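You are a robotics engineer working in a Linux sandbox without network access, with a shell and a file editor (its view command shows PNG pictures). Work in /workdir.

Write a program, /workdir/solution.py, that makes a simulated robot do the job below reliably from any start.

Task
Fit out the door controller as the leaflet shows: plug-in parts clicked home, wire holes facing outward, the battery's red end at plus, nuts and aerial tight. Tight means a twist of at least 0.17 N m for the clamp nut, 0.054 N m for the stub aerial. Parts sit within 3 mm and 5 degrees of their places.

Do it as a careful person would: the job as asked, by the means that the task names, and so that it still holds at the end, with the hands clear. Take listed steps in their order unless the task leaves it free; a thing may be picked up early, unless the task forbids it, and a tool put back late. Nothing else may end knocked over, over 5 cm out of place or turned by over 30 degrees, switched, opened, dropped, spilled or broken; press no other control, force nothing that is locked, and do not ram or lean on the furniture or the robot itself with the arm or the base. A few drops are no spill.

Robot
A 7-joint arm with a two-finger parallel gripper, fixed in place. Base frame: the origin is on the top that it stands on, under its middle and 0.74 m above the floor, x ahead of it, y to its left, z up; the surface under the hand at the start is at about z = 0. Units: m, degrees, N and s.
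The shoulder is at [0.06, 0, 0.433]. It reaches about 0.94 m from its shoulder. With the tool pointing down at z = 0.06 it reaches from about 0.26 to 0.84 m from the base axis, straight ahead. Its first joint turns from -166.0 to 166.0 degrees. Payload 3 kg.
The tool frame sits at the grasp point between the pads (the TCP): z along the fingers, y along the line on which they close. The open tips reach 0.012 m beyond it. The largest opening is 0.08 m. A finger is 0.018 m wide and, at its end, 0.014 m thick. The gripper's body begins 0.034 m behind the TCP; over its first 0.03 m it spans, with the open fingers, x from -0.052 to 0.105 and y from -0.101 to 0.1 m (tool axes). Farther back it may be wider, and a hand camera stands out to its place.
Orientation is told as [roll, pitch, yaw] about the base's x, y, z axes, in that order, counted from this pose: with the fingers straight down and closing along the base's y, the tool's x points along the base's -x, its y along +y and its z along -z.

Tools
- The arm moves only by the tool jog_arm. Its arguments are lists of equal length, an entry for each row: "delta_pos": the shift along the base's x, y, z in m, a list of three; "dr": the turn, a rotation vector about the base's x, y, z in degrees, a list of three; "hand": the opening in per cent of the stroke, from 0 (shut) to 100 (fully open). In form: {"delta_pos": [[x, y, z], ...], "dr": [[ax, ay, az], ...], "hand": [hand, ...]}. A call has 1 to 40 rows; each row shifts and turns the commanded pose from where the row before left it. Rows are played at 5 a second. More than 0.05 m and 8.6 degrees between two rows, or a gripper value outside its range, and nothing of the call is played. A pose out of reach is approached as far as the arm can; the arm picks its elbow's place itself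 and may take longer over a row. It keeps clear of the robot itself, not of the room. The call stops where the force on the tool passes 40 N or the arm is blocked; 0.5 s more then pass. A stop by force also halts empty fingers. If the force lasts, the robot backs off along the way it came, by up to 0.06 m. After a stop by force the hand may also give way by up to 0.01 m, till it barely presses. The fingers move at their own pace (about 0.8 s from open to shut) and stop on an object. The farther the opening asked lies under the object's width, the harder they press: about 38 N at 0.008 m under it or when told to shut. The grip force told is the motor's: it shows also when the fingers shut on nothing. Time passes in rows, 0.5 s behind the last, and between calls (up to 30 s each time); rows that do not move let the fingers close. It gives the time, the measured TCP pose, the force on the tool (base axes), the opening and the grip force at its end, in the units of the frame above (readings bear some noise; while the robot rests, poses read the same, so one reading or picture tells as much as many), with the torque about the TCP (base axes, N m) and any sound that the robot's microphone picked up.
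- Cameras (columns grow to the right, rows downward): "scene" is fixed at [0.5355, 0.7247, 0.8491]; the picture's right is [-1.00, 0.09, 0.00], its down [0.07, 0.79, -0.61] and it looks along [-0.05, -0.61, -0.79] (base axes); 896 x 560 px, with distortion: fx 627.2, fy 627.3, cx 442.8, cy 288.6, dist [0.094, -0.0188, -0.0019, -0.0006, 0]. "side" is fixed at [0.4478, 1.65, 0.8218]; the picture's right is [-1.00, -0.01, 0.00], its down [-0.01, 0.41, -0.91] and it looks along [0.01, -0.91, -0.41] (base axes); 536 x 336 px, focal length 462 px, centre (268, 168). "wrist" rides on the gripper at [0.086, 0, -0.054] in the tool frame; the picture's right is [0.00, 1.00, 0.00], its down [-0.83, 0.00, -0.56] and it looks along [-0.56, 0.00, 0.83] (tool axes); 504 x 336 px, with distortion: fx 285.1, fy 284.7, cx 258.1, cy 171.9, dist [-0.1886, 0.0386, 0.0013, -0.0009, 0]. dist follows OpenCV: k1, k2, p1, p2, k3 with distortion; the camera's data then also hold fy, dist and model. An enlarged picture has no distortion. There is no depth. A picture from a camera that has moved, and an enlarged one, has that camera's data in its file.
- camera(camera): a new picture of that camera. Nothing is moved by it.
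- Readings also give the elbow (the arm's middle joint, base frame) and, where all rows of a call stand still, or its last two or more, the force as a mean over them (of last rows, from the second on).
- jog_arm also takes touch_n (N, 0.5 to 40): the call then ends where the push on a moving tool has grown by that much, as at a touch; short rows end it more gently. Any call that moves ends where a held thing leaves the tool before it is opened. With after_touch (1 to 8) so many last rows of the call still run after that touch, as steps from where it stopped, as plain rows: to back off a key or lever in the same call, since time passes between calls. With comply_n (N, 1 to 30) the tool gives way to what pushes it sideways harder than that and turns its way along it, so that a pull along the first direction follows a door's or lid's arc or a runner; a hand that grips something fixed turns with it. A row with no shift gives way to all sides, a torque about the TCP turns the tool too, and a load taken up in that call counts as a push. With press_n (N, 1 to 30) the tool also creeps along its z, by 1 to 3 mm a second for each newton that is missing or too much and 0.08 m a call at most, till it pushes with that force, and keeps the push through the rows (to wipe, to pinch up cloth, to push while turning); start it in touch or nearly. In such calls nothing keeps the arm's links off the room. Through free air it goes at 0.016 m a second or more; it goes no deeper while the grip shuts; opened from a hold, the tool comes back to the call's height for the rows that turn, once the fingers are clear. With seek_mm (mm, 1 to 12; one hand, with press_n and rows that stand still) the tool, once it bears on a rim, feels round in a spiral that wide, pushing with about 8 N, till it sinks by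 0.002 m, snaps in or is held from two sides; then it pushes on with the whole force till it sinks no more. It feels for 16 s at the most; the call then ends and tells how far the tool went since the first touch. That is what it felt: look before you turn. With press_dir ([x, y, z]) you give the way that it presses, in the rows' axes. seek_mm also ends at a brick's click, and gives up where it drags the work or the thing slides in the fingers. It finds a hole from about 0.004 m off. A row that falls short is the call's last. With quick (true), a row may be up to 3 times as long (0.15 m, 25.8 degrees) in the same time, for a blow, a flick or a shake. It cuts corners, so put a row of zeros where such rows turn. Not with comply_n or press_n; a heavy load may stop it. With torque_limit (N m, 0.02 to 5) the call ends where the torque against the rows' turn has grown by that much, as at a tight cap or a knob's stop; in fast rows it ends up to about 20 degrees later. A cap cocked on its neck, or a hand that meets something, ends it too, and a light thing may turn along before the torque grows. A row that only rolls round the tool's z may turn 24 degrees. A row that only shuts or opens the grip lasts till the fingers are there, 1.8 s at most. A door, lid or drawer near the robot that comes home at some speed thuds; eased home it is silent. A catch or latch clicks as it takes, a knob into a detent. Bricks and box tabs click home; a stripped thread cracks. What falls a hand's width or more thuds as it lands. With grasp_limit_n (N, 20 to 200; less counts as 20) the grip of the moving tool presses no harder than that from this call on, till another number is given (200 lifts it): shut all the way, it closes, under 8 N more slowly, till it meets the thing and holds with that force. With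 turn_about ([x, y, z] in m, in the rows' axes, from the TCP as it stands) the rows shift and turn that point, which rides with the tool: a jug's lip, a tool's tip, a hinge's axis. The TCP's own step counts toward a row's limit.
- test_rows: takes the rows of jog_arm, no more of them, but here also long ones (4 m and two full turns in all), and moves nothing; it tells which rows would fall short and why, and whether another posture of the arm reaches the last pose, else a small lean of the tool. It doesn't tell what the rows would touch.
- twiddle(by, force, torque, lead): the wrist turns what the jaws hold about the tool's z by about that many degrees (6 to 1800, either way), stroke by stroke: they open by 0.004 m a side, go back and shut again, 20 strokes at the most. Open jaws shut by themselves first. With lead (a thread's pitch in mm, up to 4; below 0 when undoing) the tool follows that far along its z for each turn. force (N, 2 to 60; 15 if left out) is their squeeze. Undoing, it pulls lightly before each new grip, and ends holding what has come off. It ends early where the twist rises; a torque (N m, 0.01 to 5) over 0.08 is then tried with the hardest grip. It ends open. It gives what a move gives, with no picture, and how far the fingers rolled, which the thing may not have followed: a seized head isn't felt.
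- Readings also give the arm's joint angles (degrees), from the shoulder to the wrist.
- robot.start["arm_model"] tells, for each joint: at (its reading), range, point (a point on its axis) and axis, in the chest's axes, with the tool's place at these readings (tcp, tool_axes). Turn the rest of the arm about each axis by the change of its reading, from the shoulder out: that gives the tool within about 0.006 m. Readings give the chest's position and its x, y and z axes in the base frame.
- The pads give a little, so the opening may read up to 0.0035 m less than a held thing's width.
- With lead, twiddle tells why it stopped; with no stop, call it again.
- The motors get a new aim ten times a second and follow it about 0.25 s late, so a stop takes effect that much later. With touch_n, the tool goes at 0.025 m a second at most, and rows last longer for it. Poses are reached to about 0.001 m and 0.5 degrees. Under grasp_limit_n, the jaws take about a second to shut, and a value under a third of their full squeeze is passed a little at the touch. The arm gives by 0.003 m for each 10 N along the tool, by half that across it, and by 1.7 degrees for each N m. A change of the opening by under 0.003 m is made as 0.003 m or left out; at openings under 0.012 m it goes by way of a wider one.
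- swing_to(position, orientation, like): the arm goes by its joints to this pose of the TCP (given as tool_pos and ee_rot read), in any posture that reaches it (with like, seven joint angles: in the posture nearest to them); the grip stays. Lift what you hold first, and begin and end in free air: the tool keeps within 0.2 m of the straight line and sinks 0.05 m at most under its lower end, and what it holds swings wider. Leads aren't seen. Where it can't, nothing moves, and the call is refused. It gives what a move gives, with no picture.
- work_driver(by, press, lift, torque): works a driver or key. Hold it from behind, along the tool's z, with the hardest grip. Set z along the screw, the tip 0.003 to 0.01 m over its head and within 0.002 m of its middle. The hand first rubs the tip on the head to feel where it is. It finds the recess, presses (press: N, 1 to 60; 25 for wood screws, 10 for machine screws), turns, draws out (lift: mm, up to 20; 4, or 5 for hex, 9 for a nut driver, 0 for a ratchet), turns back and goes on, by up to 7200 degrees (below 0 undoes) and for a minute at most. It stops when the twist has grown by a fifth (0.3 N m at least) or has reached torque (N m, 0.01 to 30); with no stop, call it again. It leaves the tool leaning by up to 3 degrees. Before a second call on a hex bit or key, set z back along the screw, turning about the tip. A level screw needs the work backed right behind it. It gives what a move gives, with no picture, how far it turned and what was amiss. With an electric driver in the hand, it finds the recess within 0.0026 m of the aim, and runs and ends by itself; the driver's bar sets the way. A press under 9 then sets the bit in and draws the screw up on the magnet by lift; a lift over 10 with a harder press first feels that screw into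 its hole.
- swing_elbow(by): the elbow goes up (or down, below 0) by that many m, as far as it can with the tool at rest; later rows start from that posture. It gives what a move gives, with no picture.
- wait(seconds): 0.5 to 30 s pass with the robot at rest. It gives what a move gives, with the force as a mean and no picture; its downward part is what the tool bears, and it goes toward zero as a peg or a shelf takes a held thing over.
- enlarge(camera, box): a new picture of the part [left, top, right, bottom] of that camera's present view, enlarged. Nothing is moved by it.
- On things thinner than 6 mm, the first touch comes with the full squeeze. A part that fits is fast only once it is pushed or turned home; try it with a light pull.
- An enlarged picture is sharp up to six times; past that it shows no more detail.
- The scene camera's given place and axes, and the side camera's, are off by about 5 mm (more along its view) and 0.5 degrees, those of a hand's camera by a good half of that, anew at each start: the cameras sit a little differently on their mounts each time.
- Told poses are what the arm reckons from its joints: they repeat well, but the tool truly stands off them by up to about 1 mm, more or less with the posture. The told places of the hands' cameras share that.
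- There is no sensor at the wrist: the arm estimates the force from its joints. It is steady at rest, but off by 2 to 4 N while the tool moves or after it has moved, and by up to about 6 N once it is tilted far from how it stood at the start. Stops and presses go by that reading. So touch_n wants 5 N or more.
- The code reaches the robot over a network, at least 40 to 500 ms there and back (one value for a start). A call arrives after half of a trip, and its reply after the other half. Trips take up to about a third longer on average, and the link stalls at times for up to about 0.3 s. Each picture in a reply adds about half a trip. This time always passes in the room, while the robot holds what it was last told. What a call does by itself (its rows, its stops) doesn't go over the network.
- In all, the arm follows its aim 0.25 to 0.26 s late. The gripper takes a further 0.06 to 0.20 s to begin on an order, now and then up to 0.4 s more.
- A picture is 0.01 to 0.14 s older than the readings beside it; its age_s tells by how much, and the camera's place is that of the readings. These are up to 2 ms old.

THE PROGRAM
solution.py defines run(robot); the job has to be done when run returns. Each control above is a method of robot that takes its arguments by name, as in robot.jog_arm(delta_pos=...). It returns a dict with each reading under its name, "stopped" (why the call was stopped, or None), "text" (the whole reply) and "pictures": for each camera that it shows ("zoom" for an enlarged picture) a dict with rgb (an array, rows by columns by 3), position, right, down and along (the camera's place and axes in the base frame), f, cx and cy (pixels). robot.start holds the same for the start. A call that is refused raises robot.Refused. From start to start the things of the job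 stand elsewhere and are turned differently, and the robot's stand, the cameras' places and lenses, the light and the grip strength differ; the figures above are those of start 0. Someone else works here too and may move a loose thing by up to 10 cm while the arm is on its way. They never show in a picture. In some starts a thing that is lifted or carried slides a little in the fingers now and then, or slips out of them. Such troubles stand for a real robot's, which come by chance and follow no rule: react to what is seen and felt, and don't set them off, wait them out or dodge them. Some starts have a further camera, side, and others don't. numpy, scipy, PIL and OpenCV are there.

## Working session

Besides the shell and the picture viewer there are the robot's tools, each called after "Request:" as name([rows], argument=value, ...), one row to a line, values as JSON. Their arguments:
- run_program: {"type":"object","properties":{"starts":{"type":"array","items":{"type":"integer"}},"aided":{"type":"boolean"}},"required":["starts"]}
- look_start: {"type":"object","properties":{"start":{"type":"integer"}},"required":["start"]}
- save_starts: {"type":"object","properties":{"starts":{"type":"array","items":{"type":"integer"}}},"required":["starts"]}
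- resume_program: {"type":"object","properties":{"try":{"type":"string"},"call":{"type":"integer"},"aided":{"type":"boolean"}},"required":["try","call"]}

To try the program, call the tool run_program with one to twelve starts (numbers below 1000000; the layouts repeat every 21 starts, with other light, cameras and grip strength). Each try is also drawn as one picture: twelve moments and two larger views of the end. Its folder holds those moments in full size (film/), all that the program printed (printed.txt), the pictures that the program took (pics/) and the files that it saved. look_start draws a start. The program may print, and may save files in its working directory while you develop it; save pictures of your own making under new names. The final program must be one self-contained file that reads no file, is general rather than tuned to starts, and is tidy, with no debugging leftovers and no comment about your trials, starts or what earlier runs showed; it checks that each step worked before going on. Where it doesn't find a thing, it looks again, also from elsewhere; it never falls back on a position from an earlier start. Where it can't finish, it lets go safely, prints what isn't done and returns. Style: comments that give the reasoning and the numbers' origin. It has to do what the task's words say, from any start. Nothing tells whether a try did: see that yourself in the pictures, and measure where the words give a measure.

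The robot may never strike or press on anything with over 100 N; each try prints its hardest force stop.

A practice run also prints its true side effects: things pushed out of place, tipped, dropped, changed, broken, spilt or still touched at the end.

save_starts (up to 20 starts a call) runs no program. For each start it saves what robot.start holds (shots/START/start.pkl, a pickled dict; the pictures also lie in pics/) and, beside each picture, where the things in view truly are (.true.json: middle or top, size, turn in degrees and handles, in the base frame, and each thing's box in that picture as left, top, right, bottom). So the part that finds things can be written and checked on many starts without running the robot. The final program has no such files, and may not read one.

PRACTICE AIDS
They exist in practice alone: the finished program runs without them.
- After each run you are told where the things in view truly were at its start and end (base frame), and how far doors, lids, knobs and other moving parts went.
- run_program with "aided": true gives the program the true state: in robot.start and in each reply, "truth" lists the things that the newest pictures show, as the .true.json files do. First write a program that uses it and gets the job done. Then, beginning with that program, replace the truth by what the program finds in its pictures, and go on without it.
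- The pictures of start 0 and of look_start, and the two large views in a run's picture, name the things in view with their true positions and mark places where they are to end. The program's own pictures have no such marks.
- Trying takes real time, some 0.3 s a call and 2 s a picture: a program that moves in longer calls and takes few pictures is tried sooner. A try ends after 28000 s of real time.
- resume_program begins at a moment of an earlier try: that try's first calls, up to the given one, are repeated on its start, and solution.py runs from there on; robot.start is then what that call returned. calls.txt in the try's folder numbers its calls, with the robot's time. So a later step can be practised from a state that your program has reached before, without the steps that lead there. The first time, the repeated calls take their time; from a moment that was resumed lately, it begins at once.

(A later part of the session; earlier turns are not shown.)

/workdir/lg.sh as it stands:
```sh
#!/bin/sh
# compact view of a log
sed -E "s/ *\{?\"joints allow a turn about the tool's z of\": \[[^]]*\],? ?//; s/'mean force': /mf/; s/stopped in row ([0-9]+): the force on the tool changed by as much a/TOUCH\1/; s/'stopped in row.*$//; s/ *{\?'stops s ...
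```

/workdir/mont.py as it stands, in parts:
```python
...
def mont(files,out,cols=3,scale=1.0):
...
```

View /workdir/runs/011_start12/film.png

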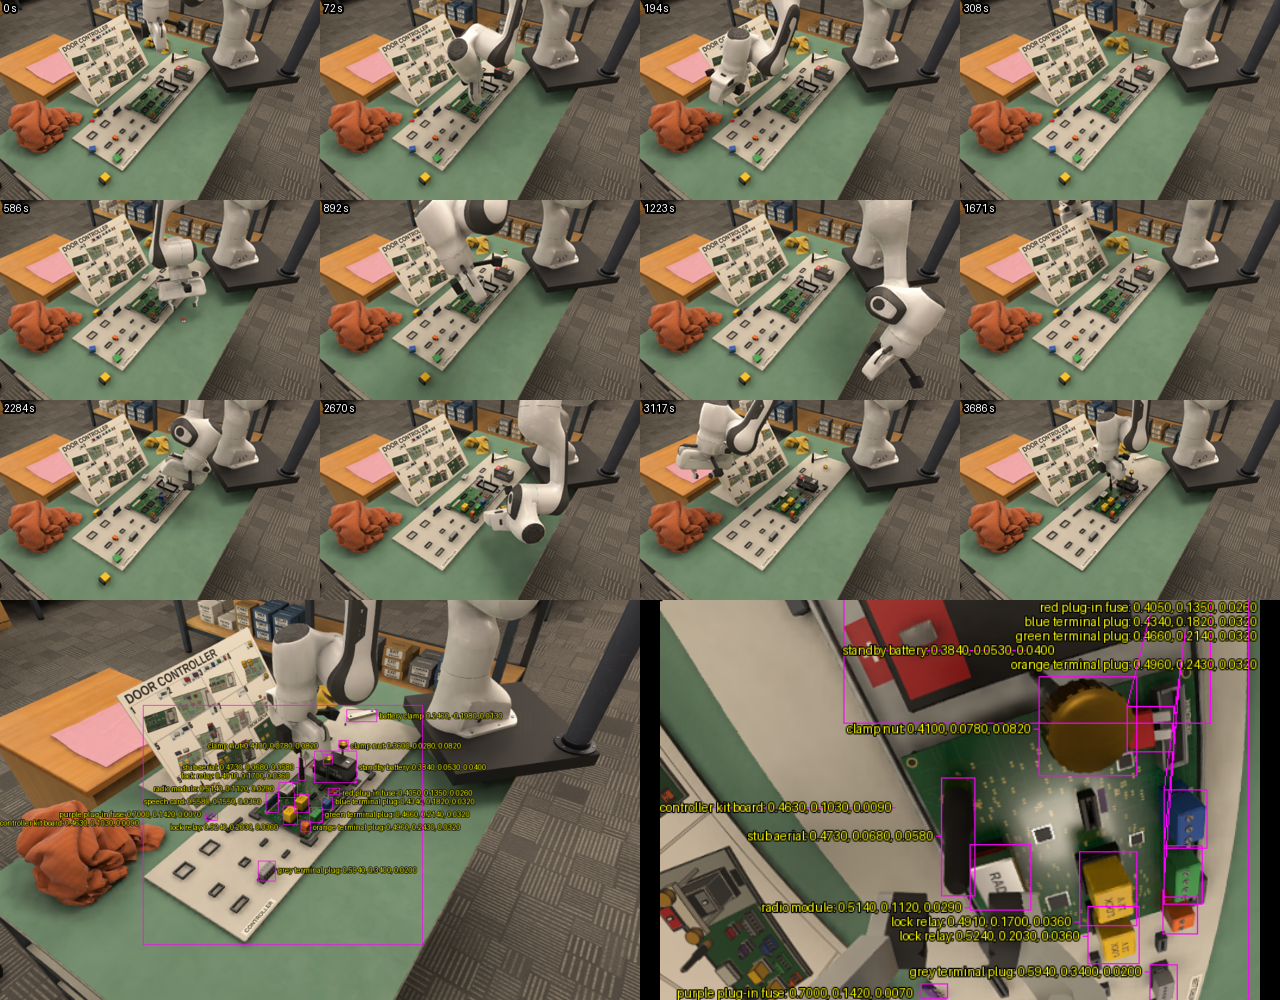

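```bash
cd /workdir; cat > lg.py <<'E'
import sys,re
for l in open(sys.argv[1]):
    l=re.sub(r"\"joints allow a turn about the tool's z of\": \[[^]]*\],? ?","",l)
    l=re.sub(r"'stops so far': '[^']*',? ?","",l)
    l=l.replace("'mean force': ","mf");l=re.sub(r"stopped in row (\d+): the force on the tool changed by as much a?",r"TOUCH\1",l)
    l=re.sub(r"'stopped in row.*$","",l);l=re.sub(r"\{,? ?\}","",l);l=re.sub(r" +"," ",l).replace('[ ','[').replace(' ]',']')
    print(l.rstrip())
E
rm lg.sh; python3 lg.py runs/011_start0/out.txt | sed -n '55,142p;347,372p' | grep -v "shares" | grep -v "jog \[" | cut -c1-190
```

```text
239 407 stock missing ['grey plug'] 107
239 407 PLAN none red fuse 2.2
239 407 PLAN none red fuse 0.7
239 407 FAILED red fuse cpu 142 real 791
239 407 PLAN purple fuse up [0. 1. -0.] width 19.0 8 at [0. 12.9 20.5] lean 50 -40 SEAT 2.3
243 426 last_look d049 [0.3 -0.1 0.2 -0.1 -0. 0.1]
246 432 jog {'touch_n': 7} [0.9 -0.1 -15.2] z 15.9 F [0.4, 1.2, 3.4] o 26.7
249 435 look_in_hand d050 [-0.3 0.3 0.4 0.6 -0.1 0.]
251 436 REFUSED swing_to it found no way there; nothing moved
251 436 TROUBLE in seat the arm refused a swing: it found no way there; nothing moved
262 447 interpret d051 purple fuse 2 score 318 lead 153 [0.81 0.93] [478.3 352.1 3.] up [0. 1. -0.] 1.2
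262 447 PLAN purple fuse up [0. 1. -0.] width 19.0 8 at [0. 12.9 20.5] lean 50 -40 SEAT 1.1
266 455 last_look d052 [0.1 -0.1 0.2 -0. 0.1 0.2]
269 460 jog {'touch_n': 7} [0.3 -0.4 -15.3] z 15.4 F [1.4, 1.4, 3.3] o 26.4
272 463 look_in_hand d053 [-0.1 0.5 0.5 0.4 -0.2 0.1]
273 463 REFUSED swing_to it found no way there; nothing moved
273 463 TROUBLE in seat the arm refused a swing: it found no way there; nothing moved
284 475 interpret d054 purple fuse 2 score 312 lead 156 [0.79 0.91] [475.7 355.2 3.] up [0. 1. -0.] 1.2
284 475 PLAN purple fuse up [0. 1. -0.] width 19.0 8 at [0. 12.9 20.5] lean 50 -40 SEAT 1.1
288 484 last_look d055 [0.2 0.1 0.2 -0.1 0. 0.1]
291 489 jog {'touch_n': 7} [-0.1 0.3 -15.1] z 16.0 F [0.9, 0.5, 2.0] o 27.4
294 492 look_in_hand d056 [-0.2 -0.4 1.4 -0.3 0.1 -0.]
295 492 REFUSED swing_to it found no way there; nothing moved
295 492 TROUBLE in seat the arm refused a swing: it found no way there; nothing moved
306 504 interpret d057 purple fuse 2 score 314 lead 157 [0.81 0.9] [475.4 356.6 3.] up [0. 1. -0.] 1.2
306 504 PLAN purple fuse up [0. 1. -0.] width 19.0 8 at [0. 12.9 20.5] lean 50 -40 SEAT 1.1
310 513 last_look d058 [0.1 0.2 0.2 -0.1 0. -0.]
313 518 jog {'touch_n': 7} [-0.4 -0.4 -15.4] z 15.9 F [0.8, 1.1, 2.2] o 27.4
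316 521 look_in_hand d059 [-0.2 -0.1 0.3 0.8 0. 1.]
318 522 REFUSED swing_to it found no way there; nothing moved
318 522 TROUBLE in seat the arm refused a swing: it found no way there; nothing moved
329 534 interpret d060 purple fuse 2 score 307 lead 171 [0.75 0.9] [474.5 367.4 3.] up [0. 1. -0.] 1.2
329 534 PLAN purple fuse up [0. 1. -0.] width 19.0 8 at [0. 12.9 20.5] lean 50 -40 SEAT 1.1
333 542 last_look d061 [0.3 -0.2 0.2 -0.2 0.1 0.1]
336 547 jog {'touch_n': 7} [-0.8 0.6 -14.3] z 17.0 F [0.7, 1.4, 3.0] o 27.1
339 550 look_in_hand d062 [-0.5 0.2 1. 0.4 -0. 0.]
343 561 look_in_hand d063 [-0.4 -0.6 -0.1 -0.4 -0.7 -0.]
345 561 line_up d064 [-0.1 -0.5 -0. 0.1 -0.1 -0.1]
347 565 jog {'touch_n': 8} [0. 0.1 -10.9] z 47.6 F [0.8, 2.0, 1.2] o 17.8 TOUCH3 {
348 568 jog {'touch_n': 30} [-1.3 -0.1 -16.2] z 38.5 F [-1.5, -1.6, 24.6] o 17.8 {'heard': 'snap'}
350 571 FITTED purple fuse cpu 163 real 1111
583 944 FITTED relay cpu 232 real 1888
583 944 PLAN relay up [0. 1. -0.] width 28.0 8 at [0. 8.5 1.1] lean 35 35 stage [373. 248.] up [0. 1. 0.] 2.2
587 952 last_look d107 [0.1 -0.4 0.6 -0.2 -1. 0.1]
590 957 jog {'touch_n': 7} [0.8 0.3 -14.4] z 19.9 F [1.2, -1.4, 1.8] o 36.3
593 960 look_in_hand d108 [0.3 -0.2 0.4 -1.1 -0.1 0.4]
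595 964 look_in_hand d109 [-0.1 -0. -0.6 -0. -0. -0.1]
598 968 jog {'touch_n': 5} [0.2 -0.3 -7.7] z 27.6 F [-0.2, -3.2, 5.5] o 27.4 TOUCH2 {
601 973 swi [0.] z 137.3 F [2.0, -1.1, 2.3] o 36.6
603 976 swi [0.] z 125.9 F [1.8, -1.2, -0.5] o 36.6
604 976 interpret d110 relay 2 score 722 lead 275 [0.7 0.67] [387.9 247.8 10.5] up [-0. 1. -0.] 1.4
604 976 PLAN relay up [-0. 1. -0.] width 28.0 8 at [0. 8.6 31.8] lean -30 60 stage [389. 248.] up [0. 0. 1.] 1.3
606 985 swi [0.] z 400.3 F [1.4, -0.2, 0.5] o 79.5
607 988 swi [0.] z 84.0 F [2.2, 1.2, 0.9] o 79.5
```

```bash
cd /workdir; cat src/d_kinematics.py src/e_room.py
```

```text
# ---------------------------------------------------------------- the arm's joints

# Link lengths of the arm (a Franka Panda), as the joint axes in robot.start["arm_model"] give them.
UPPER_ARM, FOREARM, ELBOW_OFFSET, WRIST_OFFSET, WRIST_TO_TCP = 0.316, 0.384, 0.0825, 0.088, 0.207
BALL = 0.06
DOWN = np.diag([-1.0, 1.0, -1.0])


def spin(axis, degrees):
    """Rotation matrices about a coordinate axis (0, 1, 2) for an array of angles."""
    c, s = np.cos(np.radians(degrees)), np.sin(np.radians(degrees))
    R = np.zeros(np.shape(degrees) + (3, 3))
    i, j = (axis + 1) % 3, (axis + 2) % 3
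    R[..., axis, axis], R[..., i, i], R[..., j, j], R[..., j, i], R[..., i, j] = 1, c, c, s, -s
    return R


class Joints:
    """Forward and inverse kinematics for arrays of postures (degrees, as the robot tells them)."""

    def __init__(self, start):
        model = start['arm_model']
        self.low, self.high = np.array(model['range'], float).T
        self.shoulder = np.add(start['chest position'], model['point'][1])

    def chain(self, q):
        """The TCP pose, and the centres of balls that cover the arm from the elbow (first five) to the flange."""
        q = np.moveaxis(np.asarray(q, float), -1, 0)
        upper = spin(2, q[0]) @ spin(1, q[1]) @ spin(2, q[2])
        elbow = self.shoulder + upper @ [ELBOW_OFFSET, 0, UPPER_ARM]
        lower = upper @ spin(1, q[3])
        wrist = elbow + lower @ [-ELBOW_OFFSET, 0, FOREARM]
        fore = lower @ spin(2, q[4])
        last = fore @ spin(1, q[5])
        T = np.zeros(q.shape[1:] + (4, 4))
        T[..., :3, :3] = last @ spin(2, q[6])
        T[..., :3, 3] = wrist + last @ [-WRIST_OFFSET, 0, WRIST_TO_TCP]
        T[..., 3, 3] = 1
        balls = [elbow + lower @ d for d in ([0, 0.05, 0], [0, -0.05, 0], [-ELBOW_OFFSET, 0, 0.09], [-ELBOW_OFFSET, 0, 0.17])]
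        balls += [wrist + fore @ d for d in ([0, 0.05, -0.11], [0, 0.07, 0], [0, 0, 0])]
        balls += [T[..., :3, 3] - d * T[..., :3, 2] for d in (0.235, 0.17)]
        return T, np.stack(balls, -2)

    def self_gap(self, q, T, balls):
        """How far wrist and hand stay from the robot's own column and shoulder, and the hand from the forearm."""
        hand = place(T, HAND_OUTLINE)
        points = np.concatenate([hand, balls[..., 4:, :]], -2) - self.shoulder
        radius = np.r_[np.zeros(len(HAND_OUTLINE)), np.full(balls.shape[-2] - 4, BALL)]
        # The column is 0.06 m in radius and widens to its foot; the shoulder sticks out 0.13 m to both sides.
        column = np.linalg.norm(points - Z * points[..., 2:].clip(-0.4, 0), axis=-1) - np.interp(points[..., 2], [-0.31, -0.18], [0.085, 0.062])
        axis = spin(2, q[..., 0])[..., None, :, 1]
        centre = axis * (points * axis).sum(-1, keepdims=True).clip(-0.07, 0.07) + Z * points[..., 2:].clip(-0.04, 0)
        shoulder = np.linalg.norm(points - centre, axis=-1) - BALL
        forearm = np.linalg.norm(hand[..., None, :] - balls[..., None, 2:6, :], axis=-1) - BALL
        return np.minimum((np.minimum(column, shoulder) - radius).min(-1), forearm.min((-1, -2)))

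    def strain(self, q):
        """A cost that is low for natural postures, and high near a joint's end or a stretched elbow (27 degrees)."""
        spare = np.minimum(q - np.maximum(self.low, [-999, -999, -999, 27, -999, -999, -999]), self.high - q)
        # An elbow out to the side or far back sweeps through room that the camera has not seen.
        astray = (np.sin(np.radians(q[..., 1])) * np.sin(np.radians(q[..., 2]))) ** 2 + (np.minimum(q[..., 1] + 35, 0) / 45) ** 2
        return (np.maximum(1 - spare / 18, 0) ** 2).sum(-1) + 0.5 * astray + 0.05 * (q[..., 2] / 90) ** 2 + 0.05 * (q[..., 4] / 90) ** 2

    def postures(self, T, step=10.0):
        """For n TCP poses, the postures (n, m, 7) that reach them, the last joint sampled; NaN where none does."""
        q7 = np.arange(self.low[6] + 4, self.high[6], step)
        last = T[:, None, :3, :3] @ spin(2, -q7)
        to_wrist = T[:, None, :3, 3] - last @ [-WRIST_OFFSET, 0, WRIST_TO_TCP] - self.shoulder
        a, b = np.hypot(UPPER_ARM, ELBOW_OFFSET), np.hypot(FOREARM, ELBOW_OFFSET)
        with np.errstate(invalid='ignore', divide='ignore'):
            # The elbow's angle follows from the distance between shoulder and wrist centre.
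            q4 = (np.arccos(((to_wrist ** 2).sum(-1) - a * a - b * b) / (2 * a * b))
                  + np.arctan2(ELBOW_OFFSET, UPPER_ARM) + np.arctan2(ELBOW_OFFSET, FOREARM))
            # That same line, in the forearm's axes and in those of the last link, gives joints 5 and 6.
            u = ELBOW_OFFSET * (np.cos(q4) - 1) - UPPER_ARM * np.sin(q4)
            w = ELBOW_OFFSET * np.sin(q4) + UPPER_ARM * np.cos(q4) + FOREARM
            seen = np.einsum('nmij,nmi->nmj', last, to_wrist)
            q5 = np.arcsin(-seen[..., 1] / u)
            q5 = np.concatenate([q5, np.where(q5 > 0, np.pi, -np.pi) - q5], 1)
            q4, u, w, seen, last = (np.concatenate([v, v], 1) for v in (q4, u, w, seen, last))
            q6 = np.arctan2(u * np.cos(q5), w) - np.arctan2(seen[..., 0], seen[..., 2])
            q4, q5, q6 = np.degrees([q4, q5, (q6 + np.pi / 2) % (2 * np.pi) - np.pi / 2])
            upper = last @ spin(1, -q6) @ spin(2, -q5) @ spin(1, -q4)
            q1, q2, q3 = np.degrees([np.arctan2(upper[..., 1, 2], upper[..., 0, 2]), np.arccos(upper[..., 2, 2]),
                                     np.arctan2(upper[..., 2, 1], -upper[..., 2, 0])])
            q = np.stack([q1, q2, q3, q4, q5, q6, np.broadcast_to(np.tile(q7, 2), q1.shape)], -1)
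            # The shoulder reaches the same pose bent the other way.
            other = q * [1, -1, 1, 1, 1, 1, 1] - 180 * np.sign(q) * [1, 0, 1, 0, 0, 0, 0]
            q = np.concatenate([q, other], 1)
            q[~((q > self.low) & (q < self.high)).all(-1)] = np.nan
        return q


# ---------------------------------------------------------------- what is in the hand's way

class Room:
    """The height of everything on the table, on a 1 mm grid round `centre`.

    A height map has no overhangs, so wherever the hand is free it can also rise straight up.
    """

    CELLS, UNIT = 1400, 0.1 * MM

    def __init__(self, joints, centre, things=(), heights=None, lid=0.0):
        self.joints, self.centre = joints, np.asarray(centre)[:2]
        self.origin = self.centre - self.CELLS * MM / 2
        self.heights = np.zeros((self.CELLS, self.CELLS), np.int16) if heights is None else heights.copy()
        self.spread = {0: self.heights}
        # The lid is the height of whatever may stand anywhere without being known.
        self.lid = lid
        for shape, T in things:
            for piece in shape.pieces:
                self.stamp(piece, T)

    def with_things(self, things, lid=0.0):
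        return Room(self.joints, self.centre, things, self.heights, lid)

    def spots(self, every=1):
        """The middles of the cells, at their heights."""
        x, y = np.meshgrid(*(self.origin[:, None] + (np.arange(0, self.CELLS, every) + 0.5) * MM), indexing='ij')
        return np.stack([x, y, self.heights[::every, ::every] * self.UNIT], -1)

    def stamp(self, piece, T):
        corners = (apply(T, piece.corners)[:, :2] - self.origin) / MM
        (i0, j0), (i1, j1) = np.clip([np.floor(corners.min(0)), np.ceil(corners.max(0))], 0, self.CELLS).astype(int)
        x, y = self.origin[0] + (np.arange(i0, i1)[:, None] + 0.5) * MM, self.origin[1] + (np.arange(j0, j1) + 0.5) * MM
        top, bottom = np.full((i1 - i0, j1 - j0), 2.0), np.full((i1 - i0, j1 - j0), -2.0)
        for a, b, c, d in piece.planes @ inv(T):
            level = -(a * x + b * y + d) / (c if abs(c) > 1e-6 else 1e-6)
            top, bottom = (np.minimum(top, level), bottom) if c > -1e-6 else (top, np.maximum(bottom, level))
        patch = self.heights[i0:i1, j0:j1]
        patch[:] = np.maximum(patch, np.where(top >= bottom, top / self.UNIT, 0))

    def height(self, points, margin=0):
        """The greatest height within `margin` mm of each point."""
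        if margin not in self.spread:
            size = 2 * margin + 1
            disc = cv2.getStructuringElement(cv2.MORPH_ELLIPSE if margin < 9 else cv2.MORPH_RECT, (size, size))
            self.spread[margin] = cv2.dilate(self.heights, disc)
        cell = ((points[..., :2] - self.origin) / MM).astype(np.int32).clip(0, self.CELLS - 1)
        return self.spread[margin][cell[..., 0], cell[..., 1]] * self.UNIT

    def gap(self, T, points, margin):
        """For each pose, how far the points carried by it stay above everything within `margin` mm of them."""
        batches = (place(T[i:i + 200], points) for i in range(0, len(T), 200))
        gaps = [(p[..., 2] - np.maximum(self.height(p, margin), self.lid)).min(-1) for p in batches]
        return np.concatenate(gaps) if gaps else np.zeros(0)

    def arm_gap(self, q):
        """How far the arm stays from the room and from itself."""
        if 'balls' not in self.spread:
            coarse = self.heights.reshape(self.CELLS // 10, 10, -1, 10).max((1, 3)) * self.UNIT
            distance = np.maximum(np.hypot(*np.mgrid[-8:9, -8:9]) * 0.01 - 0.02, 0)
            cap = np.sqrt(np.maximum(BALL ** 2 - distance ** 2, 0))
            self.spread['balls'] = ndimage.grey_dilation(coarse, footprint=distance <= BALL, structure=cap, mode='nearest')
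        T, balls = self.joints.chain(q)
        cell = ((balls[..., :2] - self.origin) / 0.01).astype(int).clip(0, self.CELLS // 10 - 1)
        above = (balls[..., 2] - np.maximum(self.spread['balls'][cell[..., 0], cell[..., 1]], self.lid + BALL)).min(-1)
        return np.minimum(above, self.joints.self_gap(q, T, balls))

    def reach(self, T, near=None, step=10.0):
        """The best posture for each TCP pose and its cost (infinite if none is free); `near` favours short moves."""
        q = self.joints.postures(T, step)
        cost = np.nan_to_num(self.joints.strain(q), nan=np.inf)
        if near is not None:
            way = np.abs(q - near)
            cost = cost + np.nan_to_num(way.max(-1) / 250 + way.sum(-1) / 1500)
        # Only the cheapest dozen of each pose are worth the test for collisions.
        order = np.argsort(cost, 1)[:, :12]
        q, cost = np.take_along_axis(q, order[..., None], 1), np.take_along_axis(cost, order, 1)
        real = np.isfinite(cost)
        gap = self.arm_gap(q[real])
        cost[real] += np.where(gap > 0.008, 0.5 * np.maximum(1 - gap / 0.035, 0), np.inf)
        best = cost.argmin(1)
        return q[np.arange(len(T)), best], cost[np.arange(len(T)), best]

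    def way_is_free(self, q0, q1, load):
        """Whether hand, load (points in the tool's frame) and arm stay clear while the joints run evenly from q0 to q1."""
        share = np.linspace(0, 1, int(np.abs(q1 - q0).max() / 1.5) + 3)[:, None]
        q = q0 + share * (q1 - q0)
        T = self.joints.chain(q)[0]
        p = T[:, :3, 3]
        # swing_to takes this direct way only while the tool stays near the straight line and does not sink.
        off_line = np.linalg.norm(p - p[0] - share * (p[-1] - p[0]), axis=1).max()
        if off_line > 0.16 or p[:, 2].min() < min(p[0, 2], p[-1, 2]) - 0.035:
            return False
        # The ends may be as tight as they are; away from them the way has to be wide.
        from_end = np.minimum(np.abs(q - q0).max(1), np.abs(q - q1).max(1))
        points = np.vstack([HAND_SKIN, load])
        tight, wide = T[from_end <= 4], T[from_end > 4]
        return ((self.gap(tight, points, 4) > 0.003).all() and (self.gap(wide, points, 15) > 0.02).all()
                and (self.arm_gap(q) > np.minimum(0.001 * from_end, 0.01)).all())

    def route(self, q0, q1, load):
        """The postures to swing through from q0 to q1: straight if that is free, else up, over and down."""
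        nodes = [q0, q1]
        ends = self.joints.chain(np.array(nodes))[0]
        for rise in (0.05, 0.13, 0.25):
            for q, T in zip((q0, q1), ends):
                found, cost = self.reach(shifted(T, rise * Z)[None], q, 4.0)
                nodes += [found[0]] if np.isfinite(cost[0]) else []
        # Easy postures with the hand 0.4 m over the table, 0.42 m out, join whatever else cannot be joined.
        bearings = np.degrees(np.arctan2(*(ends[:, 1::-1, 3] - self.joints.shoulder[1::-1]).T))
        nodes += [np.array([bearing, -15, 0, 140, 0, 55, roll]) for bearing, roll in
                  zip(np.linspace(*bearings, 3), np.linspace(q0[6], q1[6], 3))]
        nodes += [(q0 + nodes[-3]) / 2, (q1 + nodes[-1]) / 2]
        nodes = np.array(nodes)
        seconds = 1 + np.abs(nodes[:, None] - nodes).max(-1) / 40
        free = {}
        while True:
            time, before = dijkstra(seconds, indices=0, return_predecessors=True)
            if not np.isfinite(time[1]):
                return None
            way = [1]
            while way[0] != 0:
                way.insert(0, before[way[0]])
            for a, b in zip(way, way[1:]):
                if (a, b) not in free:
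                    free[a, b] = self.way_is_free(nodes[a], nodes[b], load)
                if not free[a, b]:
                    seconds[a, b] = np.inf
                    break
            else:
                return nodes[way[1:]]

    def in_sight(self, eyes, points, clear=0.03):
        """Which eyes have a free line to which points (the two broadcast), not counting its last `clear` m."""
        way = eyes - points
        along = clear + np.linspace(0, 1, 30) ** 1.7 * (np.linalg.norm(way, axis=-1, keepdims=True) - clear)
        line = points[..., None, :] + unit(way)[..., None, :] * along[..., None]
        past_robot = np.linalg.norm(line[..., :2] - self.joints.shoulder[:2], axis=-1) > 0.09
        return ((line[..., 2] > self.height(line, 4)) & past_robot).all(-1)
```

```bash
cd /workdir; cat src/k_plan.py
```

```text
# ---------------------------------------------------------------- choosing grasps

# The pad's face in the tool's x and z: its middle and half its size.
PAD_MIDDLE, PAD_HALF = 3 * MM, 8.75 * MM
# How much wider than the part the jaws stand: to take it, to take it askew, and to let go of it between neighbours.
TAKING, ASKEW, LEAVING = 0.008, 0.014, 0.004
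STEEPEST = 62  # degrees; with more lean the hand would meet the table before the fingers do


class Grasps:
    """All ways to hold a kind of part: TCP poses in its frame, turned in steps of 5 degrees about the closing axis."""

    def __init__(self, kind):
        size = np.r_[kind.grip[:2], kind.grip[3] - kind.grip[2]]
        centre = Z * kind.grip[2:].mean()
        rows = []
        for group, (axis, sign, angle) in enumerate(itertools.product(kind.across, (1, -1), range(0, 360, 5))):
            side = np.cross(Z, axis)
            along = turn(axis, angle) @ -Z
            R = np.c_[np.cross(sign * axis, along), sign * axis, along]
            extents = abs(size @ side), size[2]
            face = np.array([u * extents[0] * side + v * extents[1] * Z for u, v in itertools.product(np.linspace(-0.45, 0.45, 10), repeat=2)])
            # The pads may sit off the face's middle, towards the hand, to keep the finger tips off the ground.
            offsets = []
            for direction, extent in zip((side, Z), extents):
                steps = np.arange(0, extent / 2 + 1.4 * PAD_HALF, np.clip(extent / 7, MM, 6 * MM))
                square = abs(along @ direction) < 0.2
                offsets.append(np.outer(np.r_[steps, -steps[1:]] if square else -np.sign(along @ direction) * steps, direction))
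            pads = (offsets[0][:, None] + offsets[1]).reshape(-1, 3)
            touched = (np.abs((face - pads[:, None]) @ R[:, ::2]) < PAD_HALF).all(-1)
            share = touched.mean(1) * extents[0] * extents[1] / min(extents[0] * extents[1], 170 * MM ** 2)
            # A grip far from the middle lets the part's weight, or the push into its seat, turn it between the pads.
            lever = touched @ face / np.maximum(touched.sum(1), 1)[:, None]
            lever = np.abs(lever @ side) + 0.3 * np.abs(lever[:, 2])
            palm = (kind.shape.corners @ along).min() - (centre + pads) @ along + PAD_MIDDLE > -0.028
            for k in np.flatnonzero((share > 0.2) & palm):
                rows.append((pose(centre + pads[k] - PAD_MIDDLE * along, R), size @ axis, group, 0.8 * (1 - min(share[k], 1)) ** 2 + 25 * lever[k]))
        self.T, self.width, self.group, self.cost = (np.array(column) for column in zip(*rows))


grasps = functools.cache(Grasps)


def spread(width, slack):
    """The opening round a part. Under 12 mm the jaws would go by way of a wider one."""
    return max(width + slack, 0.013)


def crowding(room, T, width, opening, shut_room=None):
    """A cost for each TCP pose: zero with plenty of room round hand and fingers, infinite where they would touch."""
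    cost = np.full(len(T), np.inf)
    i = np.flatnonzero(room.gap(T, np.vstack([fingers(opening, FINGER.corners), HAND_OUTLINE]), 1) > 0.0007)
    i = i[room.gap(T[i], fingers(opening, FINGER_SKIN), 1) > 0.0007]
    i = i[(shut_room or room).gap(T[i], fingers(width, FINGER_SKIN[FINGER_SKIN[:, 1] < 3 * MM]), 0) > 0.0005]
    body = room.gap(T[i], HAND_SKIN, 5)
    i, body = i[body > 0.0025], body[body > 0.0025]
    tips = room.gap(T[i], fingers(opening, FINGER_SKIN[FINGER_SKIN[:, 2] > -0.012]), 3)
    cost[i] = 0.3 * np.clip(1 - tips / 0.003, 0, 1) + 0.5 * np.clip(1 - body / 0.012, 0, 1) ** 2
    return cost


def fit(room, ways, T, slack, allowed=True, shut_room=None, reach=True):
    """The cost of each grasp on a part at T (one pose, or one for each grasp)."""
    hands = T @ ways.T
    cost = np.full(len(hands), np.inf, np.float32)
    usable = allowed & (hands[:, 2, 2] < -np.cos(np.radians(STEEPEST))) & (np.abs(hands[:, 2, 1]) < 0.4)
    for width in np.unique(ways.width[usable]):
        i = np.flatnonzero(usable & (ways.width == width))
        cost[i] = crowding(room, hands[i], width, spread(width, slack), shut_room)
    i = np.flatnonzero(np.isfinite(cost))
    if reach and len(i):
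        # Grasps of one attitude lie within a few mm of each other, so the arm is tried for one of them.
        _, first, member = np.unique(ways.group[i], return_index=True, return_inverse=True)
        cost[i] += room.reach(hands[i[first]])[1][member]
    return cost


def tipped(kind, ways, T, degrees):
    """For each grasp, the part's pose when it is set down short of T by a tilt that spares the hand as much lean."""
    hands = T @ ways.T
    axes = hands[:, :3, 1] * np.sign(hands[:, 2, :1])
    poses = np.tile(T, (len(hands), 1, 1))
    poses[:, :3, :3] = Rotation.from_rotvec(np.radians(degrees) * axes).as_matrix() @ T[:3, :3]
    poses[:, :3, 3] = apply(T, kind.shape.middle) - poses[:, :3, :3] @ kind.shape.middle
    return grounded(kind.shape, poses, apply(T, kind.shape.corners)[:, 2].min())


class Stage:
    """A way to lay a part down on open ground, and what each grasp costs there to put it and to take it."""

    # A part that is let go up to 10 degrees short of its rest falls into it; the narrowest, a plug's nose, tips at 14.
    TILTS = np.array([0, 5, 10])

    def __init__(self, kind, T, guess=None):
        self.kind, self.T, self.sure = kind, T, False
        if guess:
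            self.put, self.take = guess.put, guess.take

    def work_out(self, room, allowed=True, reach=True):
        ways = grasps(self.kind)
        self.take = fit(room, ways, self.T, TAKING, allowed, reach=reach)
        leaning = allowed & ((self.T @ ways.T)[:, 2, 2] > -0.87)
        puts = [self.take] + [fit(room, ways, tipped(self.kind, ways, self.T, tilt), TAKING, leaning, reach=reach) + 0.003 * tilt ** 2 for tilt in self.TILTS[1:]]
        self.put, self.tilt, self.sure = np.min(puts, 0), self.TILTS[np.argmin(puts, 0)], reach
        if not reach:
            # Until the arm has been tried on it, a stage is taken to cost a little more than a good one does.
            self.put, self.take = self.put + 0.3, self.take + 0.3
        return self


@functools.cache
def open_stages(kind):
    """The part's rests on an empty table. A fuse or card on its blades is no rest."""
    empty = Room(None, (0, 0))
    rests = [up for up in kind.rests if up[2] < 1 or kind not in (RED_FUSE, PURPLE_FUSE, CARD)]
    return [Stage(kind, grounded(kind.shape, pose(-upright(up) @ kind.shape.middle, upright(up)), 0)).work_out(empty, reach=False) for up in rests]


def variants(kind, T):
    """The poses that describe the same part; for a round one, starting from that with its x level."""
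    if kind.same is ALL_ROUND and abs(T[2, 2]) < 0.998:
        T = T @ pose(R=turn(Z, -np.degrees(np.arctan2(T[2, 0], T[2, 1]))))
    return [T @ S for S in kind.same]


def seat_costs(kind, room, seat):
    """The cost of each grasp for the move into the seat, for each of the poses in which the part fits it."""
    ways = grasps(kind)
    lean = np.degrees(np.arccos(np.abs(ways.T[:, 2, 2]).clip(0, 1)))
    if kind.fixing == 'screw':
        # The wrist turns about the tool's own axis, so that has to be the thread's.
        allowed = (lean < 1) & (np.hypot(ways.T[:, 0, 3], ways.T[:, 1, 3]) < 0.1 * MM)
    else:
        allowed = lean < (STEEPEST if kind.fixing == 'click' else 21)
    seats = [seat @ S for S in kind.same]
    return seats, np.array([fit(room, ways, T, LEAVING, allowed) + lean / 70 for T in seats], np.float32)


Move = collections.namedtuple('Move', 'hand width slack goal grasp seats')


def pick_costs(part, room, room_with, shunned):
    """The poses that a part may be taken as, the jaws' slack for each, and the cost of every grasp on each.

    A part that leans on something can also be taken as if it lay flat: the pads right it, or hold it by its corners.
    shunned lists TCP poses that have failed before.
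    """
    kind, ways = part.kind, grasps(part.kind)
    starts = [(T, TAKING) for T in variants(kind, part.T)]
    costs = [fit(room_with, ways, T, slack, shut_room=room) for T, slack in starts]
    flat = righted(kind, part.T)
    if apart(flat, part.T)[1] > 4:
        for T, slack in itertools.product(variants(kind, flat), (TAKING, ASKEW)):
            hands = T @ ways.T
            # Only with much of the part between the pads is there still enough when it turns.
            costs.append(fit(room_with, ways, T, slack, (hands[:, 2, 2] < -0.9) & (ways.cost < 0.5), room) + 0.9 + 0.2 * (slack == TAKING))
            starts.append((T, slack))
    for row, (T, _) in zip(costs, starts):
        for hand in shunned:
            row += 0.5 * (np.abs(T @ ways.T - hand)[:, :3].max((1, 2)) < 0.15)
    return starts, np.array(costs)


def plan(part, room, room_with, seat, spots, shunned, stops_left):
    """The first move of the cheapest way to take a part to its seat, laying it down at most `stops_left` times; or None."""
    kind, ways = part.kind, grasps(part.kind)
    seats, into = seat_costs(kind, room, seat)
    starts, out = pick_costs(part, room, room_with, shunned)
    stages = [Stage(kind, pose(spot, turn(Z, yaw)) @ stage.T, stage) for spot in spots for yaw in range(0, 360, 30) for stage in open_stages(kind)]
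    own, seated = (ways.cost + 1).astype(np.float32), into.min(0)
    for _ in range(60):
        put, take = np.array([stage.put for stage in stages]), np.array([stage.take for stage in stages])
        # held[n][g] is the cost from holding the part by grasp g to its seat with at most n stops, lying[n][k] from stage k.
        held, lying, stopping = [seated], [], np.inf
        for _ in range(stops_left):
            lying.append((take + (own + held[-1])).min(1))
            stopping = (put + lying[-1][:, None]).min(0)
            held.append(np.minimum(seated, stopping))
        # What is taken askew has to be laid down first.
        total = out + own + np.array([held[-1] if k < len(kind.same) else stopping + np.zeros_like(own) for k in range(len(starts))])
        if not np.isfinite(total.min()):
            return None
        start, first = np.unravel_index(total.argmin(), total.shape)
        g, stops = first, []
        for n in reversed(range(stops_left)):
            if held[n + 1][g] >= seated[g] and (stops or start < len(kind.same)):
                break
            stops.append(stages[(put[:, g] + lying[n]).argmin()])
            g = (stops[-1].take + own + held[n]).argmin()
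        doubtful = [stage for stage in stops if not stage.sure]
        if not doubtful:
            goal = tipped(kind, ways, stops[0].T, stops[0].tilt[first])[first] if stops else seats[into[:, first].argmin()]
            T, slack = starts[start]
            return Move(T @ ways.T[first], ways.width[first], slack, goal, ways.T[first], not stops)
        doubtful[0].work_out(room, np.isfinite(doubtful[0].put))
    return None
```

```bash
cd /workdir; cat mont.py; ls runs/011_start0/film runs/011_start0/pics | head -30; ls runs/011_start0/pics | wc -l; python3 -c "
from mont import mont
import glob
d='runs/011_start0/'
mont([glob.glob(d+f'd{i:03d}*.jpg')[0] for i in (107,108,109,110)],'v/m1.png',2)"
```

```text
import sys, cv2, numpy as np
def mont(files,out,cols=3,scale=1.0):
    ims=[cv2.imread(f) if isinstance(f,str) else f for f in files]
    ims=[cv2.resize(i,None,fx=scale,fy=scale,interpolation=cv2.INTER_AREA if scale<1 else cv2.INTER_CUBIC) for i in ims]
    h=max(i.shape[0] for i in ims); w=max(i.shape[1] for i in ims)
    rows=(len(ims)+cols-1)//cols
    M=np.zeros((rows*h,cols*w,3),np.uint8)
    for k,i in enumerate(ims):
        r,c=divmod(k,cols); M[r*h:r*h+i.shape[0],c*w:c*w+i.shape[1]]=i
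    cv2.imwrite(out,M)
if __name__=='__main__':
    mont(sys.argv[4:],sys.argv[1],int(sys.argv[2]),float(sys.argv[3]))
runs/011_start0/film:
00_0s.png
01_45s.png
02_109s.png
03_237s.png
04_377s.png
05_575s.png
06_787s.png
07_971s.png
08_1199s.png
09_1642s.png
10_2023s.png
11_2465s.png

runs/011_start0/pics:
000_scene.json
000_scene.png
000_side.json
000_side.png
000_wrist.json
000_wrist.png
003_zoom.json
003_zoom.png
006_zoom.json
006_zoom.png
010_zoom.json
010_zoom.png
012_zoom.json
012_zoom.png
013_zoom.json
1432
```

View /workdir/v/m1.png

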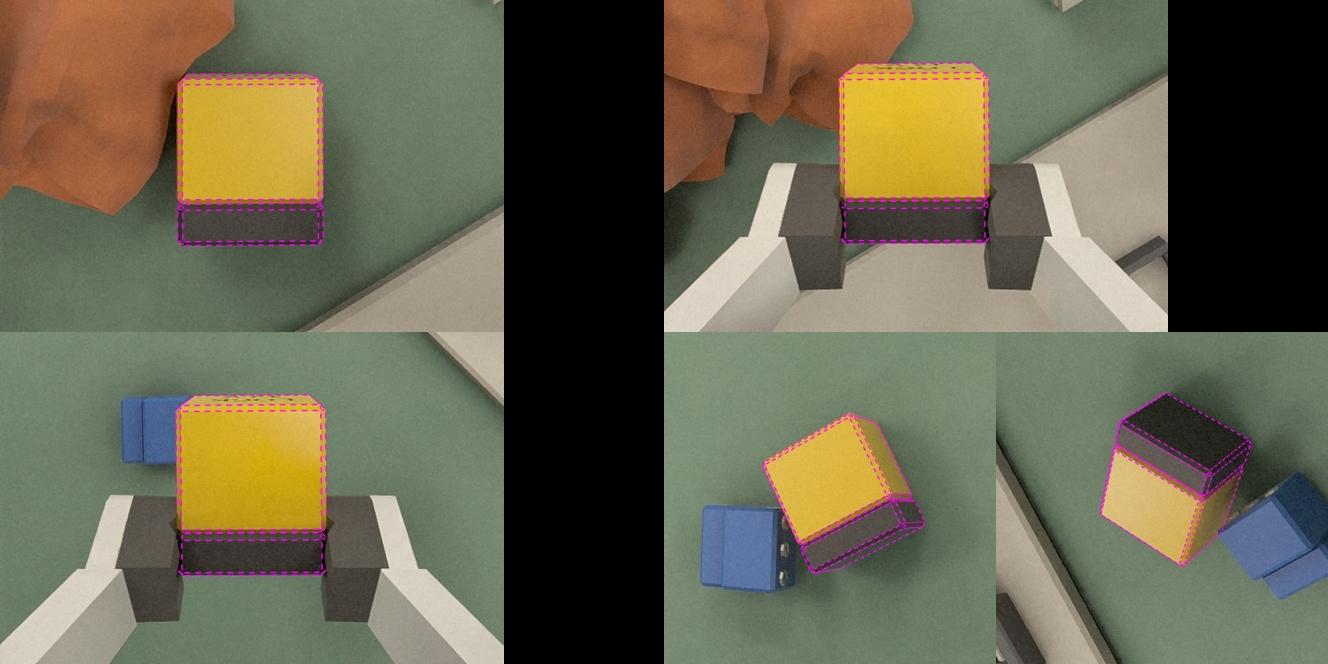

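```bash
cd /workdir; cat src/j_bench.py src/i_table.py
```

```text
# ---------------------------------------------------------------- knowing where everything is

class Part:
    """One part of the job: its pose T where that is known, and its seat in the board's frame."""

    def __init__(self, kind, seat, entry):
        self.kind, self.seat, self.entry = kind, pose(np.array(seat) * MM), entry * MM
        self.T, self.fitted = None, False

    @property
    def middle(self):
        return apply(self.T, self.kind.shape.middle)


class Bench:
    """Finds the board, trues the camera on the chassis, and keeps track of the parts."""

    # In transit the hand passes over any small part, wherever it may have been moved to.
    LID = 0.045

    def __init__(self, arm):
        self.arm, self.parts = arm, [Part(*step) for step in STEPS]
        self.board, wide = find_board(arm)
        self.leaflet, self.white = find_leaflet(wide, self.board), whiteness(wide, self.board)
        self.bare = Room(arm.joints, self.board[:3, 3], self.fixed())
        self.table, self.heap = table_and_clutter(wide, self.white, self.board, self.bare)
        views = self.survey(self.bare.with_things((), 0.16))
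        self.map_clutter(wide + views)
        self.true_up()
        for view in wide + views:
            view.T = view.told @ arm.correction
        self.leaflet, self.white = find_leaflet(wide + views, self.board), whiteness(views, self.board)
        self.bare = Room(arm.joints, self.board[:3, 3], self.fixed())
        self.map_clutter(wide + views)
        self.glances = self.glance(views)

    def fixed(self):
        return [(BOARD, self.board), (CHASSIS, self.board), (LEAFLET, self.leaflet), (PEDESTAL, pose())]

    def others(self, but=()):
        return [(part.kind.shape, part.T) for part in self.parts if part.T is not None and part not in but]

    def room(self, but=(), lid=0.0):
        return self.cluttered.with_things(self.others(but), lid)

    def transit(self, but=()):
        """The room for free moves; while a tall part is missing, it may stand anywhere."""
        tall = [BOARD_TOP * MM + part.kind.shape.size[2] for part in self.parts if part.T is None and part not in but]
        return self.room(but, max([self.LID] + tall))

    def on_plan(self, plan, points):
        """The values of a plan at points of the table."""
        cell = ((apply(inv(self.board), points) - CELLS[0, 0])[..., :2] / CELL).round().astype(int)
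        return plan[cell[..., 1].clip(0, plan.shape[0] - 1), cell[..., 0].clip(0, plan.shape[1] - 1)]

    def map_clutter(self, views):
        self.table, self.heap = table_and_clutter(views, self.white, self.board, self.bare)
        heap = self.on_plan(self.heap * ndimage.binary_dilation(self.table, disc(0.06)), self.bare.spots(2))
        self.cluttered = self.bare.with_things(())
        self.cluttered.heights[:] = np.maximum(self.bare.heights, np.kron(heap / Room.UNIT, np.ones((2, 2))))

    def glance(self, views):
        return [Glance(view, self.white, self.board, self.fixed(), self.bare) for view in views]

    def survey(self, room, shift=0.0):
        """Pictures of the table, taken until the part of it round the board has been seen about twice."""
        grid = apply(self.board, CELLS)
        wanted = (np.abs(CELLS[..., 0]) < 0.52) & (np.abs(CELLS[..., 1] + 0.02) < 0.27) & (self.heap == 0) & (self.bare.height(grid, 8) < 0.016)
        need, views = 1.0 * wanted, []
        for _ in range(9):
            pull = cv2.GaussianBlur(need, (0, 0), 0.07 / CELL) * wanted
            if pull.max() < 0.06:
                break
            target = grid.reshape(-1, 3)[pull.argmax()] + shift * self.board[:3, 0]
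            if self.arm.look_at(room, target, 0.4, steepest=20) or self.arm.look_at(room, target, 0.4):
                views += self.arm.quarters()
                need = np.maximum(need - np.minimum(np.max([sight(view, grid, self.bare) for view in views[-4:]], 0), 0.7), 0)
            need *= 1 - 0.6 * (np.linalg.norm(grid - target, axis=-1) < 0.1)
        return views

    def true_up(self):
        """Looks at the chassis from all round, which gives its pose and the camera's to some tenths of a mm."""
        arm, room, stations = self.arm, self.transit(), []
        middle = apply(self.board, [-0.02, 0, 0.02])
        for _ in range(7):
            earlier = [Z] + [views[0].eye - middle for views in stations[-4:]]
            if (arm.look_at(room, middle, 0.24, earlier, 30, rolls=[views[0].T[:3, 0] for views in stations[-1:]])
                    or arm.look_at(room, middle, 0.24, earlier[-1:], 18)):
                stations.append([arm.photo(apply(self.board, [x, 0, 0.02]), 0.06) for x in (-0.085, 0.01, 0.095)])
        if len(stations) < 3:
            raise Trouble('the chassis cannot be seen from enough sides')
        self.board, arm.correction = calibrate(self.board, stations, arm.correction)

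    def levels(self, point):
        """The heights on which a part near a point may rest."""
        near = self.bare.height(point + np.array(list(itertools.product(np.arange(-20, 21, 4), np.arange(-20, 21, 4), [0]))) * MM)
        low, high = near.min(), min(near.max(), 0.028)
        return np.linspace(low, high, int(np.ceil(max(high - low, 0) / 0.005)) + 1)

    def study(self, part, point, reach, rivals=()):
        """Looks at a place from two to four sides. Tells whether the part is there, and then notes how it lies.

        rivals are other kinds of part that might be taken for it.
        """
        arm, kind, room, views = self.arm, part.kind, self.transit([part]), []
        things, part.T = self.fixed() + self.others([part]), None
        # A part shows half or more of its edges, and a gaudy one its paint; pale paint looks much like the board.
        least = np.array([0.42, -0.15 if kind.pale or kind is CARD else 0.25])
        for count in (2, 3, 4):
            while len(views) < count:
                earlier = [view.eye - point for view in views]
                if not (arm.look_at(room, point, 0.22, earlier, 40) or arm.look_at(room, point, 0.25, earlier, 12)):
                    break
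                views.append(arm.photo(point, 1.3 * kind.shape.radius + reach))
            if not views:
                return False
            T, score, lead, shares = interpret(kind, views, self.white, things, *lying_near(kind, point, self.levels(point), reach))
            if (shares > least + 0.08).all() and lead > 20 * len(views) or len(views) < count or (shares < least - 0.12).any():
                break
            point = apply(T, kind.shape.middle)
        if (shares > least).all() and all(
                interpret(rival, views, self.white, things, *lying_near(rival, point, self.levels(point), reach))[1] < score for rival in rivals):
            part.T = T
        return part.T is not None

    def search(self, part, glances, tries):
        """Studies the places in the glances that look most like the part."""
        grid = apply(self.board, CELLS)
        # Rims of cloth look like many things, so they come last.
        plan = trace(part.kind, glances, self.others([part])) * self.table * np.where(ndimage.binary_dilation(self.heap > 0, disc(0.04)), 0.45, 1)
        plan *= (self.heap < 0.04) & (self.bare.height(grid) < 0.09)
        rivals = {other.kind for other in self.parts if other.kind.pale and part.kind.pale and not other.fitted} - {part.kind, BATTERY, AERIAL}
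        for _ in range(tries):
            if plan.max() < 0.03:
                break
            point = grid.reshape(-1, 3)[plan.argmax()]
            point = np.r_[point[:2], self.levels(point).mean() + part.kind.shape.size.min() / 2]
            if self.study(part, point, 0.015 if part.kind is not AERIAL else 0.027, rivals):
                return True
            plan *= np.linalg.norm((grid - point)[..., :2], axis=-1) > 0.012 + 0.4 * part.kind.shape.radius
        return False

    def take_stock(self):
        """Finds the parts, the gaudy and the big ones first: each one found makes the others easier to tell."""
        order = [BLUE_PLUG, GREEN_PLUG, PURPLE_FUSE, RELAY, ORANGE_PLUG, BATTERY, RED_FUSE, NUT, CARD, CLAMP, RADIO, AERIAL, GREY_PLUG]
        for tries in (2, 5):
            for part in sorted(self.parts, key=lambda part: order.index(part.kind)):
                if part.T is None:
                    self.search(part, self.glances, tries)

    def find_again(self, part, point):
        """Finds a part that is not where it was: first close to a point, then anywhere on the table."""
        part.T = None
        if self.arm.look_at(self.transit(), point, 0.36, steepest=20) or self.arm.look_at(self.transit(), point, 0.36):
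            if self.search(part, self.glance(self.arm.quarters()), 2):
                return
        for shift in (0.0, 0.06):
            if self.search(part, self.glance(self.survey(self.transit(), shift)), 5):
                return
        raise Trouble(f'the {part.kind.name} is not to be found')

    def open_spots(self, room, near, count=3):
        """Level, bare places with much room round them, in easy reach and not far from a point."""
        spots = room.spots(5)
        z = spots[..., 2].astype(np.float32)
        level = ndimage.maximum_filter(z, 13) - ndimage.minimum_filter(z, 13) < MM
        room_round = np.minimum(ndimage.distance_transform_edt(z < 0.02) * 0.005, 0.12)
        out = np.linalg.norm(spots[..., :2] - self.arm.joints.shoulder[:2], axis=-1)
        score = room_round - 0.6 * np.maximum(np.abs(out - 0.48) - 0.07, 0) - 0.06 * np.linalg.norm(spots - near, axis=-1)
        score[~(level & (z < 0.009) & self.on_plan(ndimage.binary_erosion(self.table, disc(0.14)), spots))] = -9
        chosen = []
        for _ in range(count):
            chosen.append(spots.reshape(-1, 3)[score.argmax()])
            score[np.linalg.norm(spots - chosen[-1], axis=-1) < 0.09] = -9
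        return chosen


# ---------------------------------------------------------------- the table from above

CELL = 3 * MM
# The cells of the plan in the board's frame, at about half the height of a part that lies on the table.
CELLS = np.stack([*np.meshgrid(np.arange(-220, 220) * CELL, np.arange(-160, 140) * CELL), np.full((300, 440), 0.012)], -1)


def disc(diameter):
    return cv2.getStructuringElement(cv2.MORPH_ELLIPSE, (int(diameter / CELL) | 1,) * 2)


def sight(view, grid, room):
    """How well a view shows each cell: best from straight above, not at all behind the fingers or something tall."""
    coarse = room.in_sight(view.eye, grid[2::4, 2::4]).astype(np.uint8)
    free = cv2.resize(cv2.erode(coarse, None), grid.shape[1::-1], interpolation=cv2.INTER_NEAREST)
    return (unit(view.eye - grid)[..., 2] ** 4 * free * sample(view, uncovered(view), grid) * view.shows(grid, 4)).astype(np.float32)


def table_and_clutter(views, white, board, room):
    """The cells of the table top, and the height of loose cloth and other big coloured things on each cell."""
    grid = apply(board, CELLS * [1, 1, 0])
    weight, mat, plain = np.full(grid.shape[:2], 1e-9), 0, 0
    for view in views:
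        share = sight(view, grid, room)
        shade = shades(sample(view, cv2.GaussianBlur(view.rgb, (0, 0), 1.5), grid) / white)
        green = (misfit(shade, 'mat') < 2.5) & (shade[..., 2] > 0.06)
        weight, mat, plain = weight + share, mat + share * green, plain + share * (green | (np.hypot(shade[..., 1], shade[..., 2]) < 0.16))
    mat = cv2.morphologyEx((mat > 0.5 * weight).astype(np.uint8), cv2.MORPH_OPEN, disc(0.03))
    table = cv2.fillConvexPoly(np.zeros_like(mat), cv2.convexHull(cv2.findNonZero(mat)), 1)
    # No part is wide enough to hold a disc of 45 mm; the circuit board is green but known.
    coloured = (plain < 0.15 * weight) & (weight > 1e-6) & (room.height(grid, 8) < 0.015)
    heap = cv2.morphologyEx(cv2.morphologyEx(coloured.astype(np.uint8), cv2.MORPH_CLOSE, disc(0.01)), cv2.MORPH_OPEN, disc(0.045))
    # A heap of cloth is taken to rise twice as fast as it runs in from its rim, to 0.16 m at most.
    return cv2.erode(table, disc(0.02)) > 0, np.minimum(2 * CELL * cv2.distanceTransform(heap, cv2.DIST_L2, 5), 0.16)


def strange_edges(view, things):
    """An image that marks the edges which none of the known things explains."""
    scale = view.f / view.eye[2] * MM
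    known = 1 - uncovered(view)
    for shape, T in things:
        if shape is BOARD:
            # The second piece is the label, whose print is no news.
            cv2.fillConvexPoly(known, outline(view, apply(T, shape.pieces[1].corners)), 1, shift=4)
            for piece in shape.pieces:
                for a, b in view.project(apply(T, piece.edges)).clip(-9000, 9000).astype(int).tolist():
                    cv2.line(known, a, b, 1)
        else:
            cv2.fillConvexPoly(known, outline(view, apply(T, shape.corners)), 1, shift=4)
    u, v = view.edges[0].round().astype(int).T
    image = np.zeros(known.shape, np.float32)
    image[v, u] = view.edges[2] * scale * (cv2.dilate(known, np.ones((2 * int(2.5 * scale) + 1,) * 2, np.uint8))[v, u] == 0)
    return cv2.GaussianBlur(image, (0, 0), 1.5 * scale)


class Glance:
    """What a view shows on the cells of the plan, set against the things that never move."""

    def __init__(self, view, white, board, things, room):
        grid = apply(board, CELLS)
        grid[..., 2] = np.maximum(grid[..., 2], np.minimum(room.height(grid), 0.03))
        share = sight(view, grid, room)
        self.view, self.cells = view, np.nonzero(share)
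        self.pixels = tuple(view.project(grid[self.cells]).round().astype(np.int16).T[::-1])
        shade, ground = backdrop(view, white, things, 2.5 * MM * view.f / view.eye[2])
        self.share, self.shade, self.ground = share[self.cells], shade[self.pixels], ground[self.pixels]
        self.edges = strange_edges(view, things)[self.pixels]


def trace(kind, glances, others):
    """A plan of how much each cell looks like a part of this kind, leaving out the other parts that are known."""
    total, weight = np.zeros(CELLS.shape[:2]), np.full(CELLS.shape[:2], 0.02)
    for glance in glances:
        view = glance.view
        covered = np.zeros(view.rgb.shape[:2], np.uint8)
        for shape, T in others:
            cv2.fillConvexPoly(covered, outline(view, apply(T, shape.middle + (shape.corners - shape.middle) * (1 + 0.009 / shape.size))), 1, shift=4)
        # Grey, white and black parts hardly stand out from the board and its shadows, so their edges have to count too.
        found = np.maximum(likeness(glance.shade, glance.ground, kind.paint), 0) + 4 * kind.pale * glance.edges
        total[glance.cells] += glance.share * found * (1 - covered[glance.pixels])
        weight[glance.cells] += glance.share
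    # A spot of the part's size counts, a wide patch such as a cloth does not.
    size = 0.4 * kind.shape.radius / CELL
    return cv2.GaussianBlur(total / weight, (0, 0), size) - cv2.GaussianBlur(total / weight, (0, 0), 2.5 * size)


def find_leaflet(views, board):
    """The leaflet stands behind the board, facing it; its outline in the views tells just where."""
    flat = np.diag(np.array([0.03, 0.03, 1e-4, 1e-3, 1e-3, 0.07]) ** -2.0)
    fits = []
    for x in (-0.04, 0, 0.04):
        guess = board @ pose((x, 0.19, 0))
        T = refine(LEAFLET, guess, views, (12, 12, 9, 9, 6, 6, 4, 4, 3, 3, 2, 2), (guess, flat))[0]
        fits.append((sum(agreement(LEAFLET, T, view, 2.0)[1] for view in views), x, T))
    return max(fits)[2]
```

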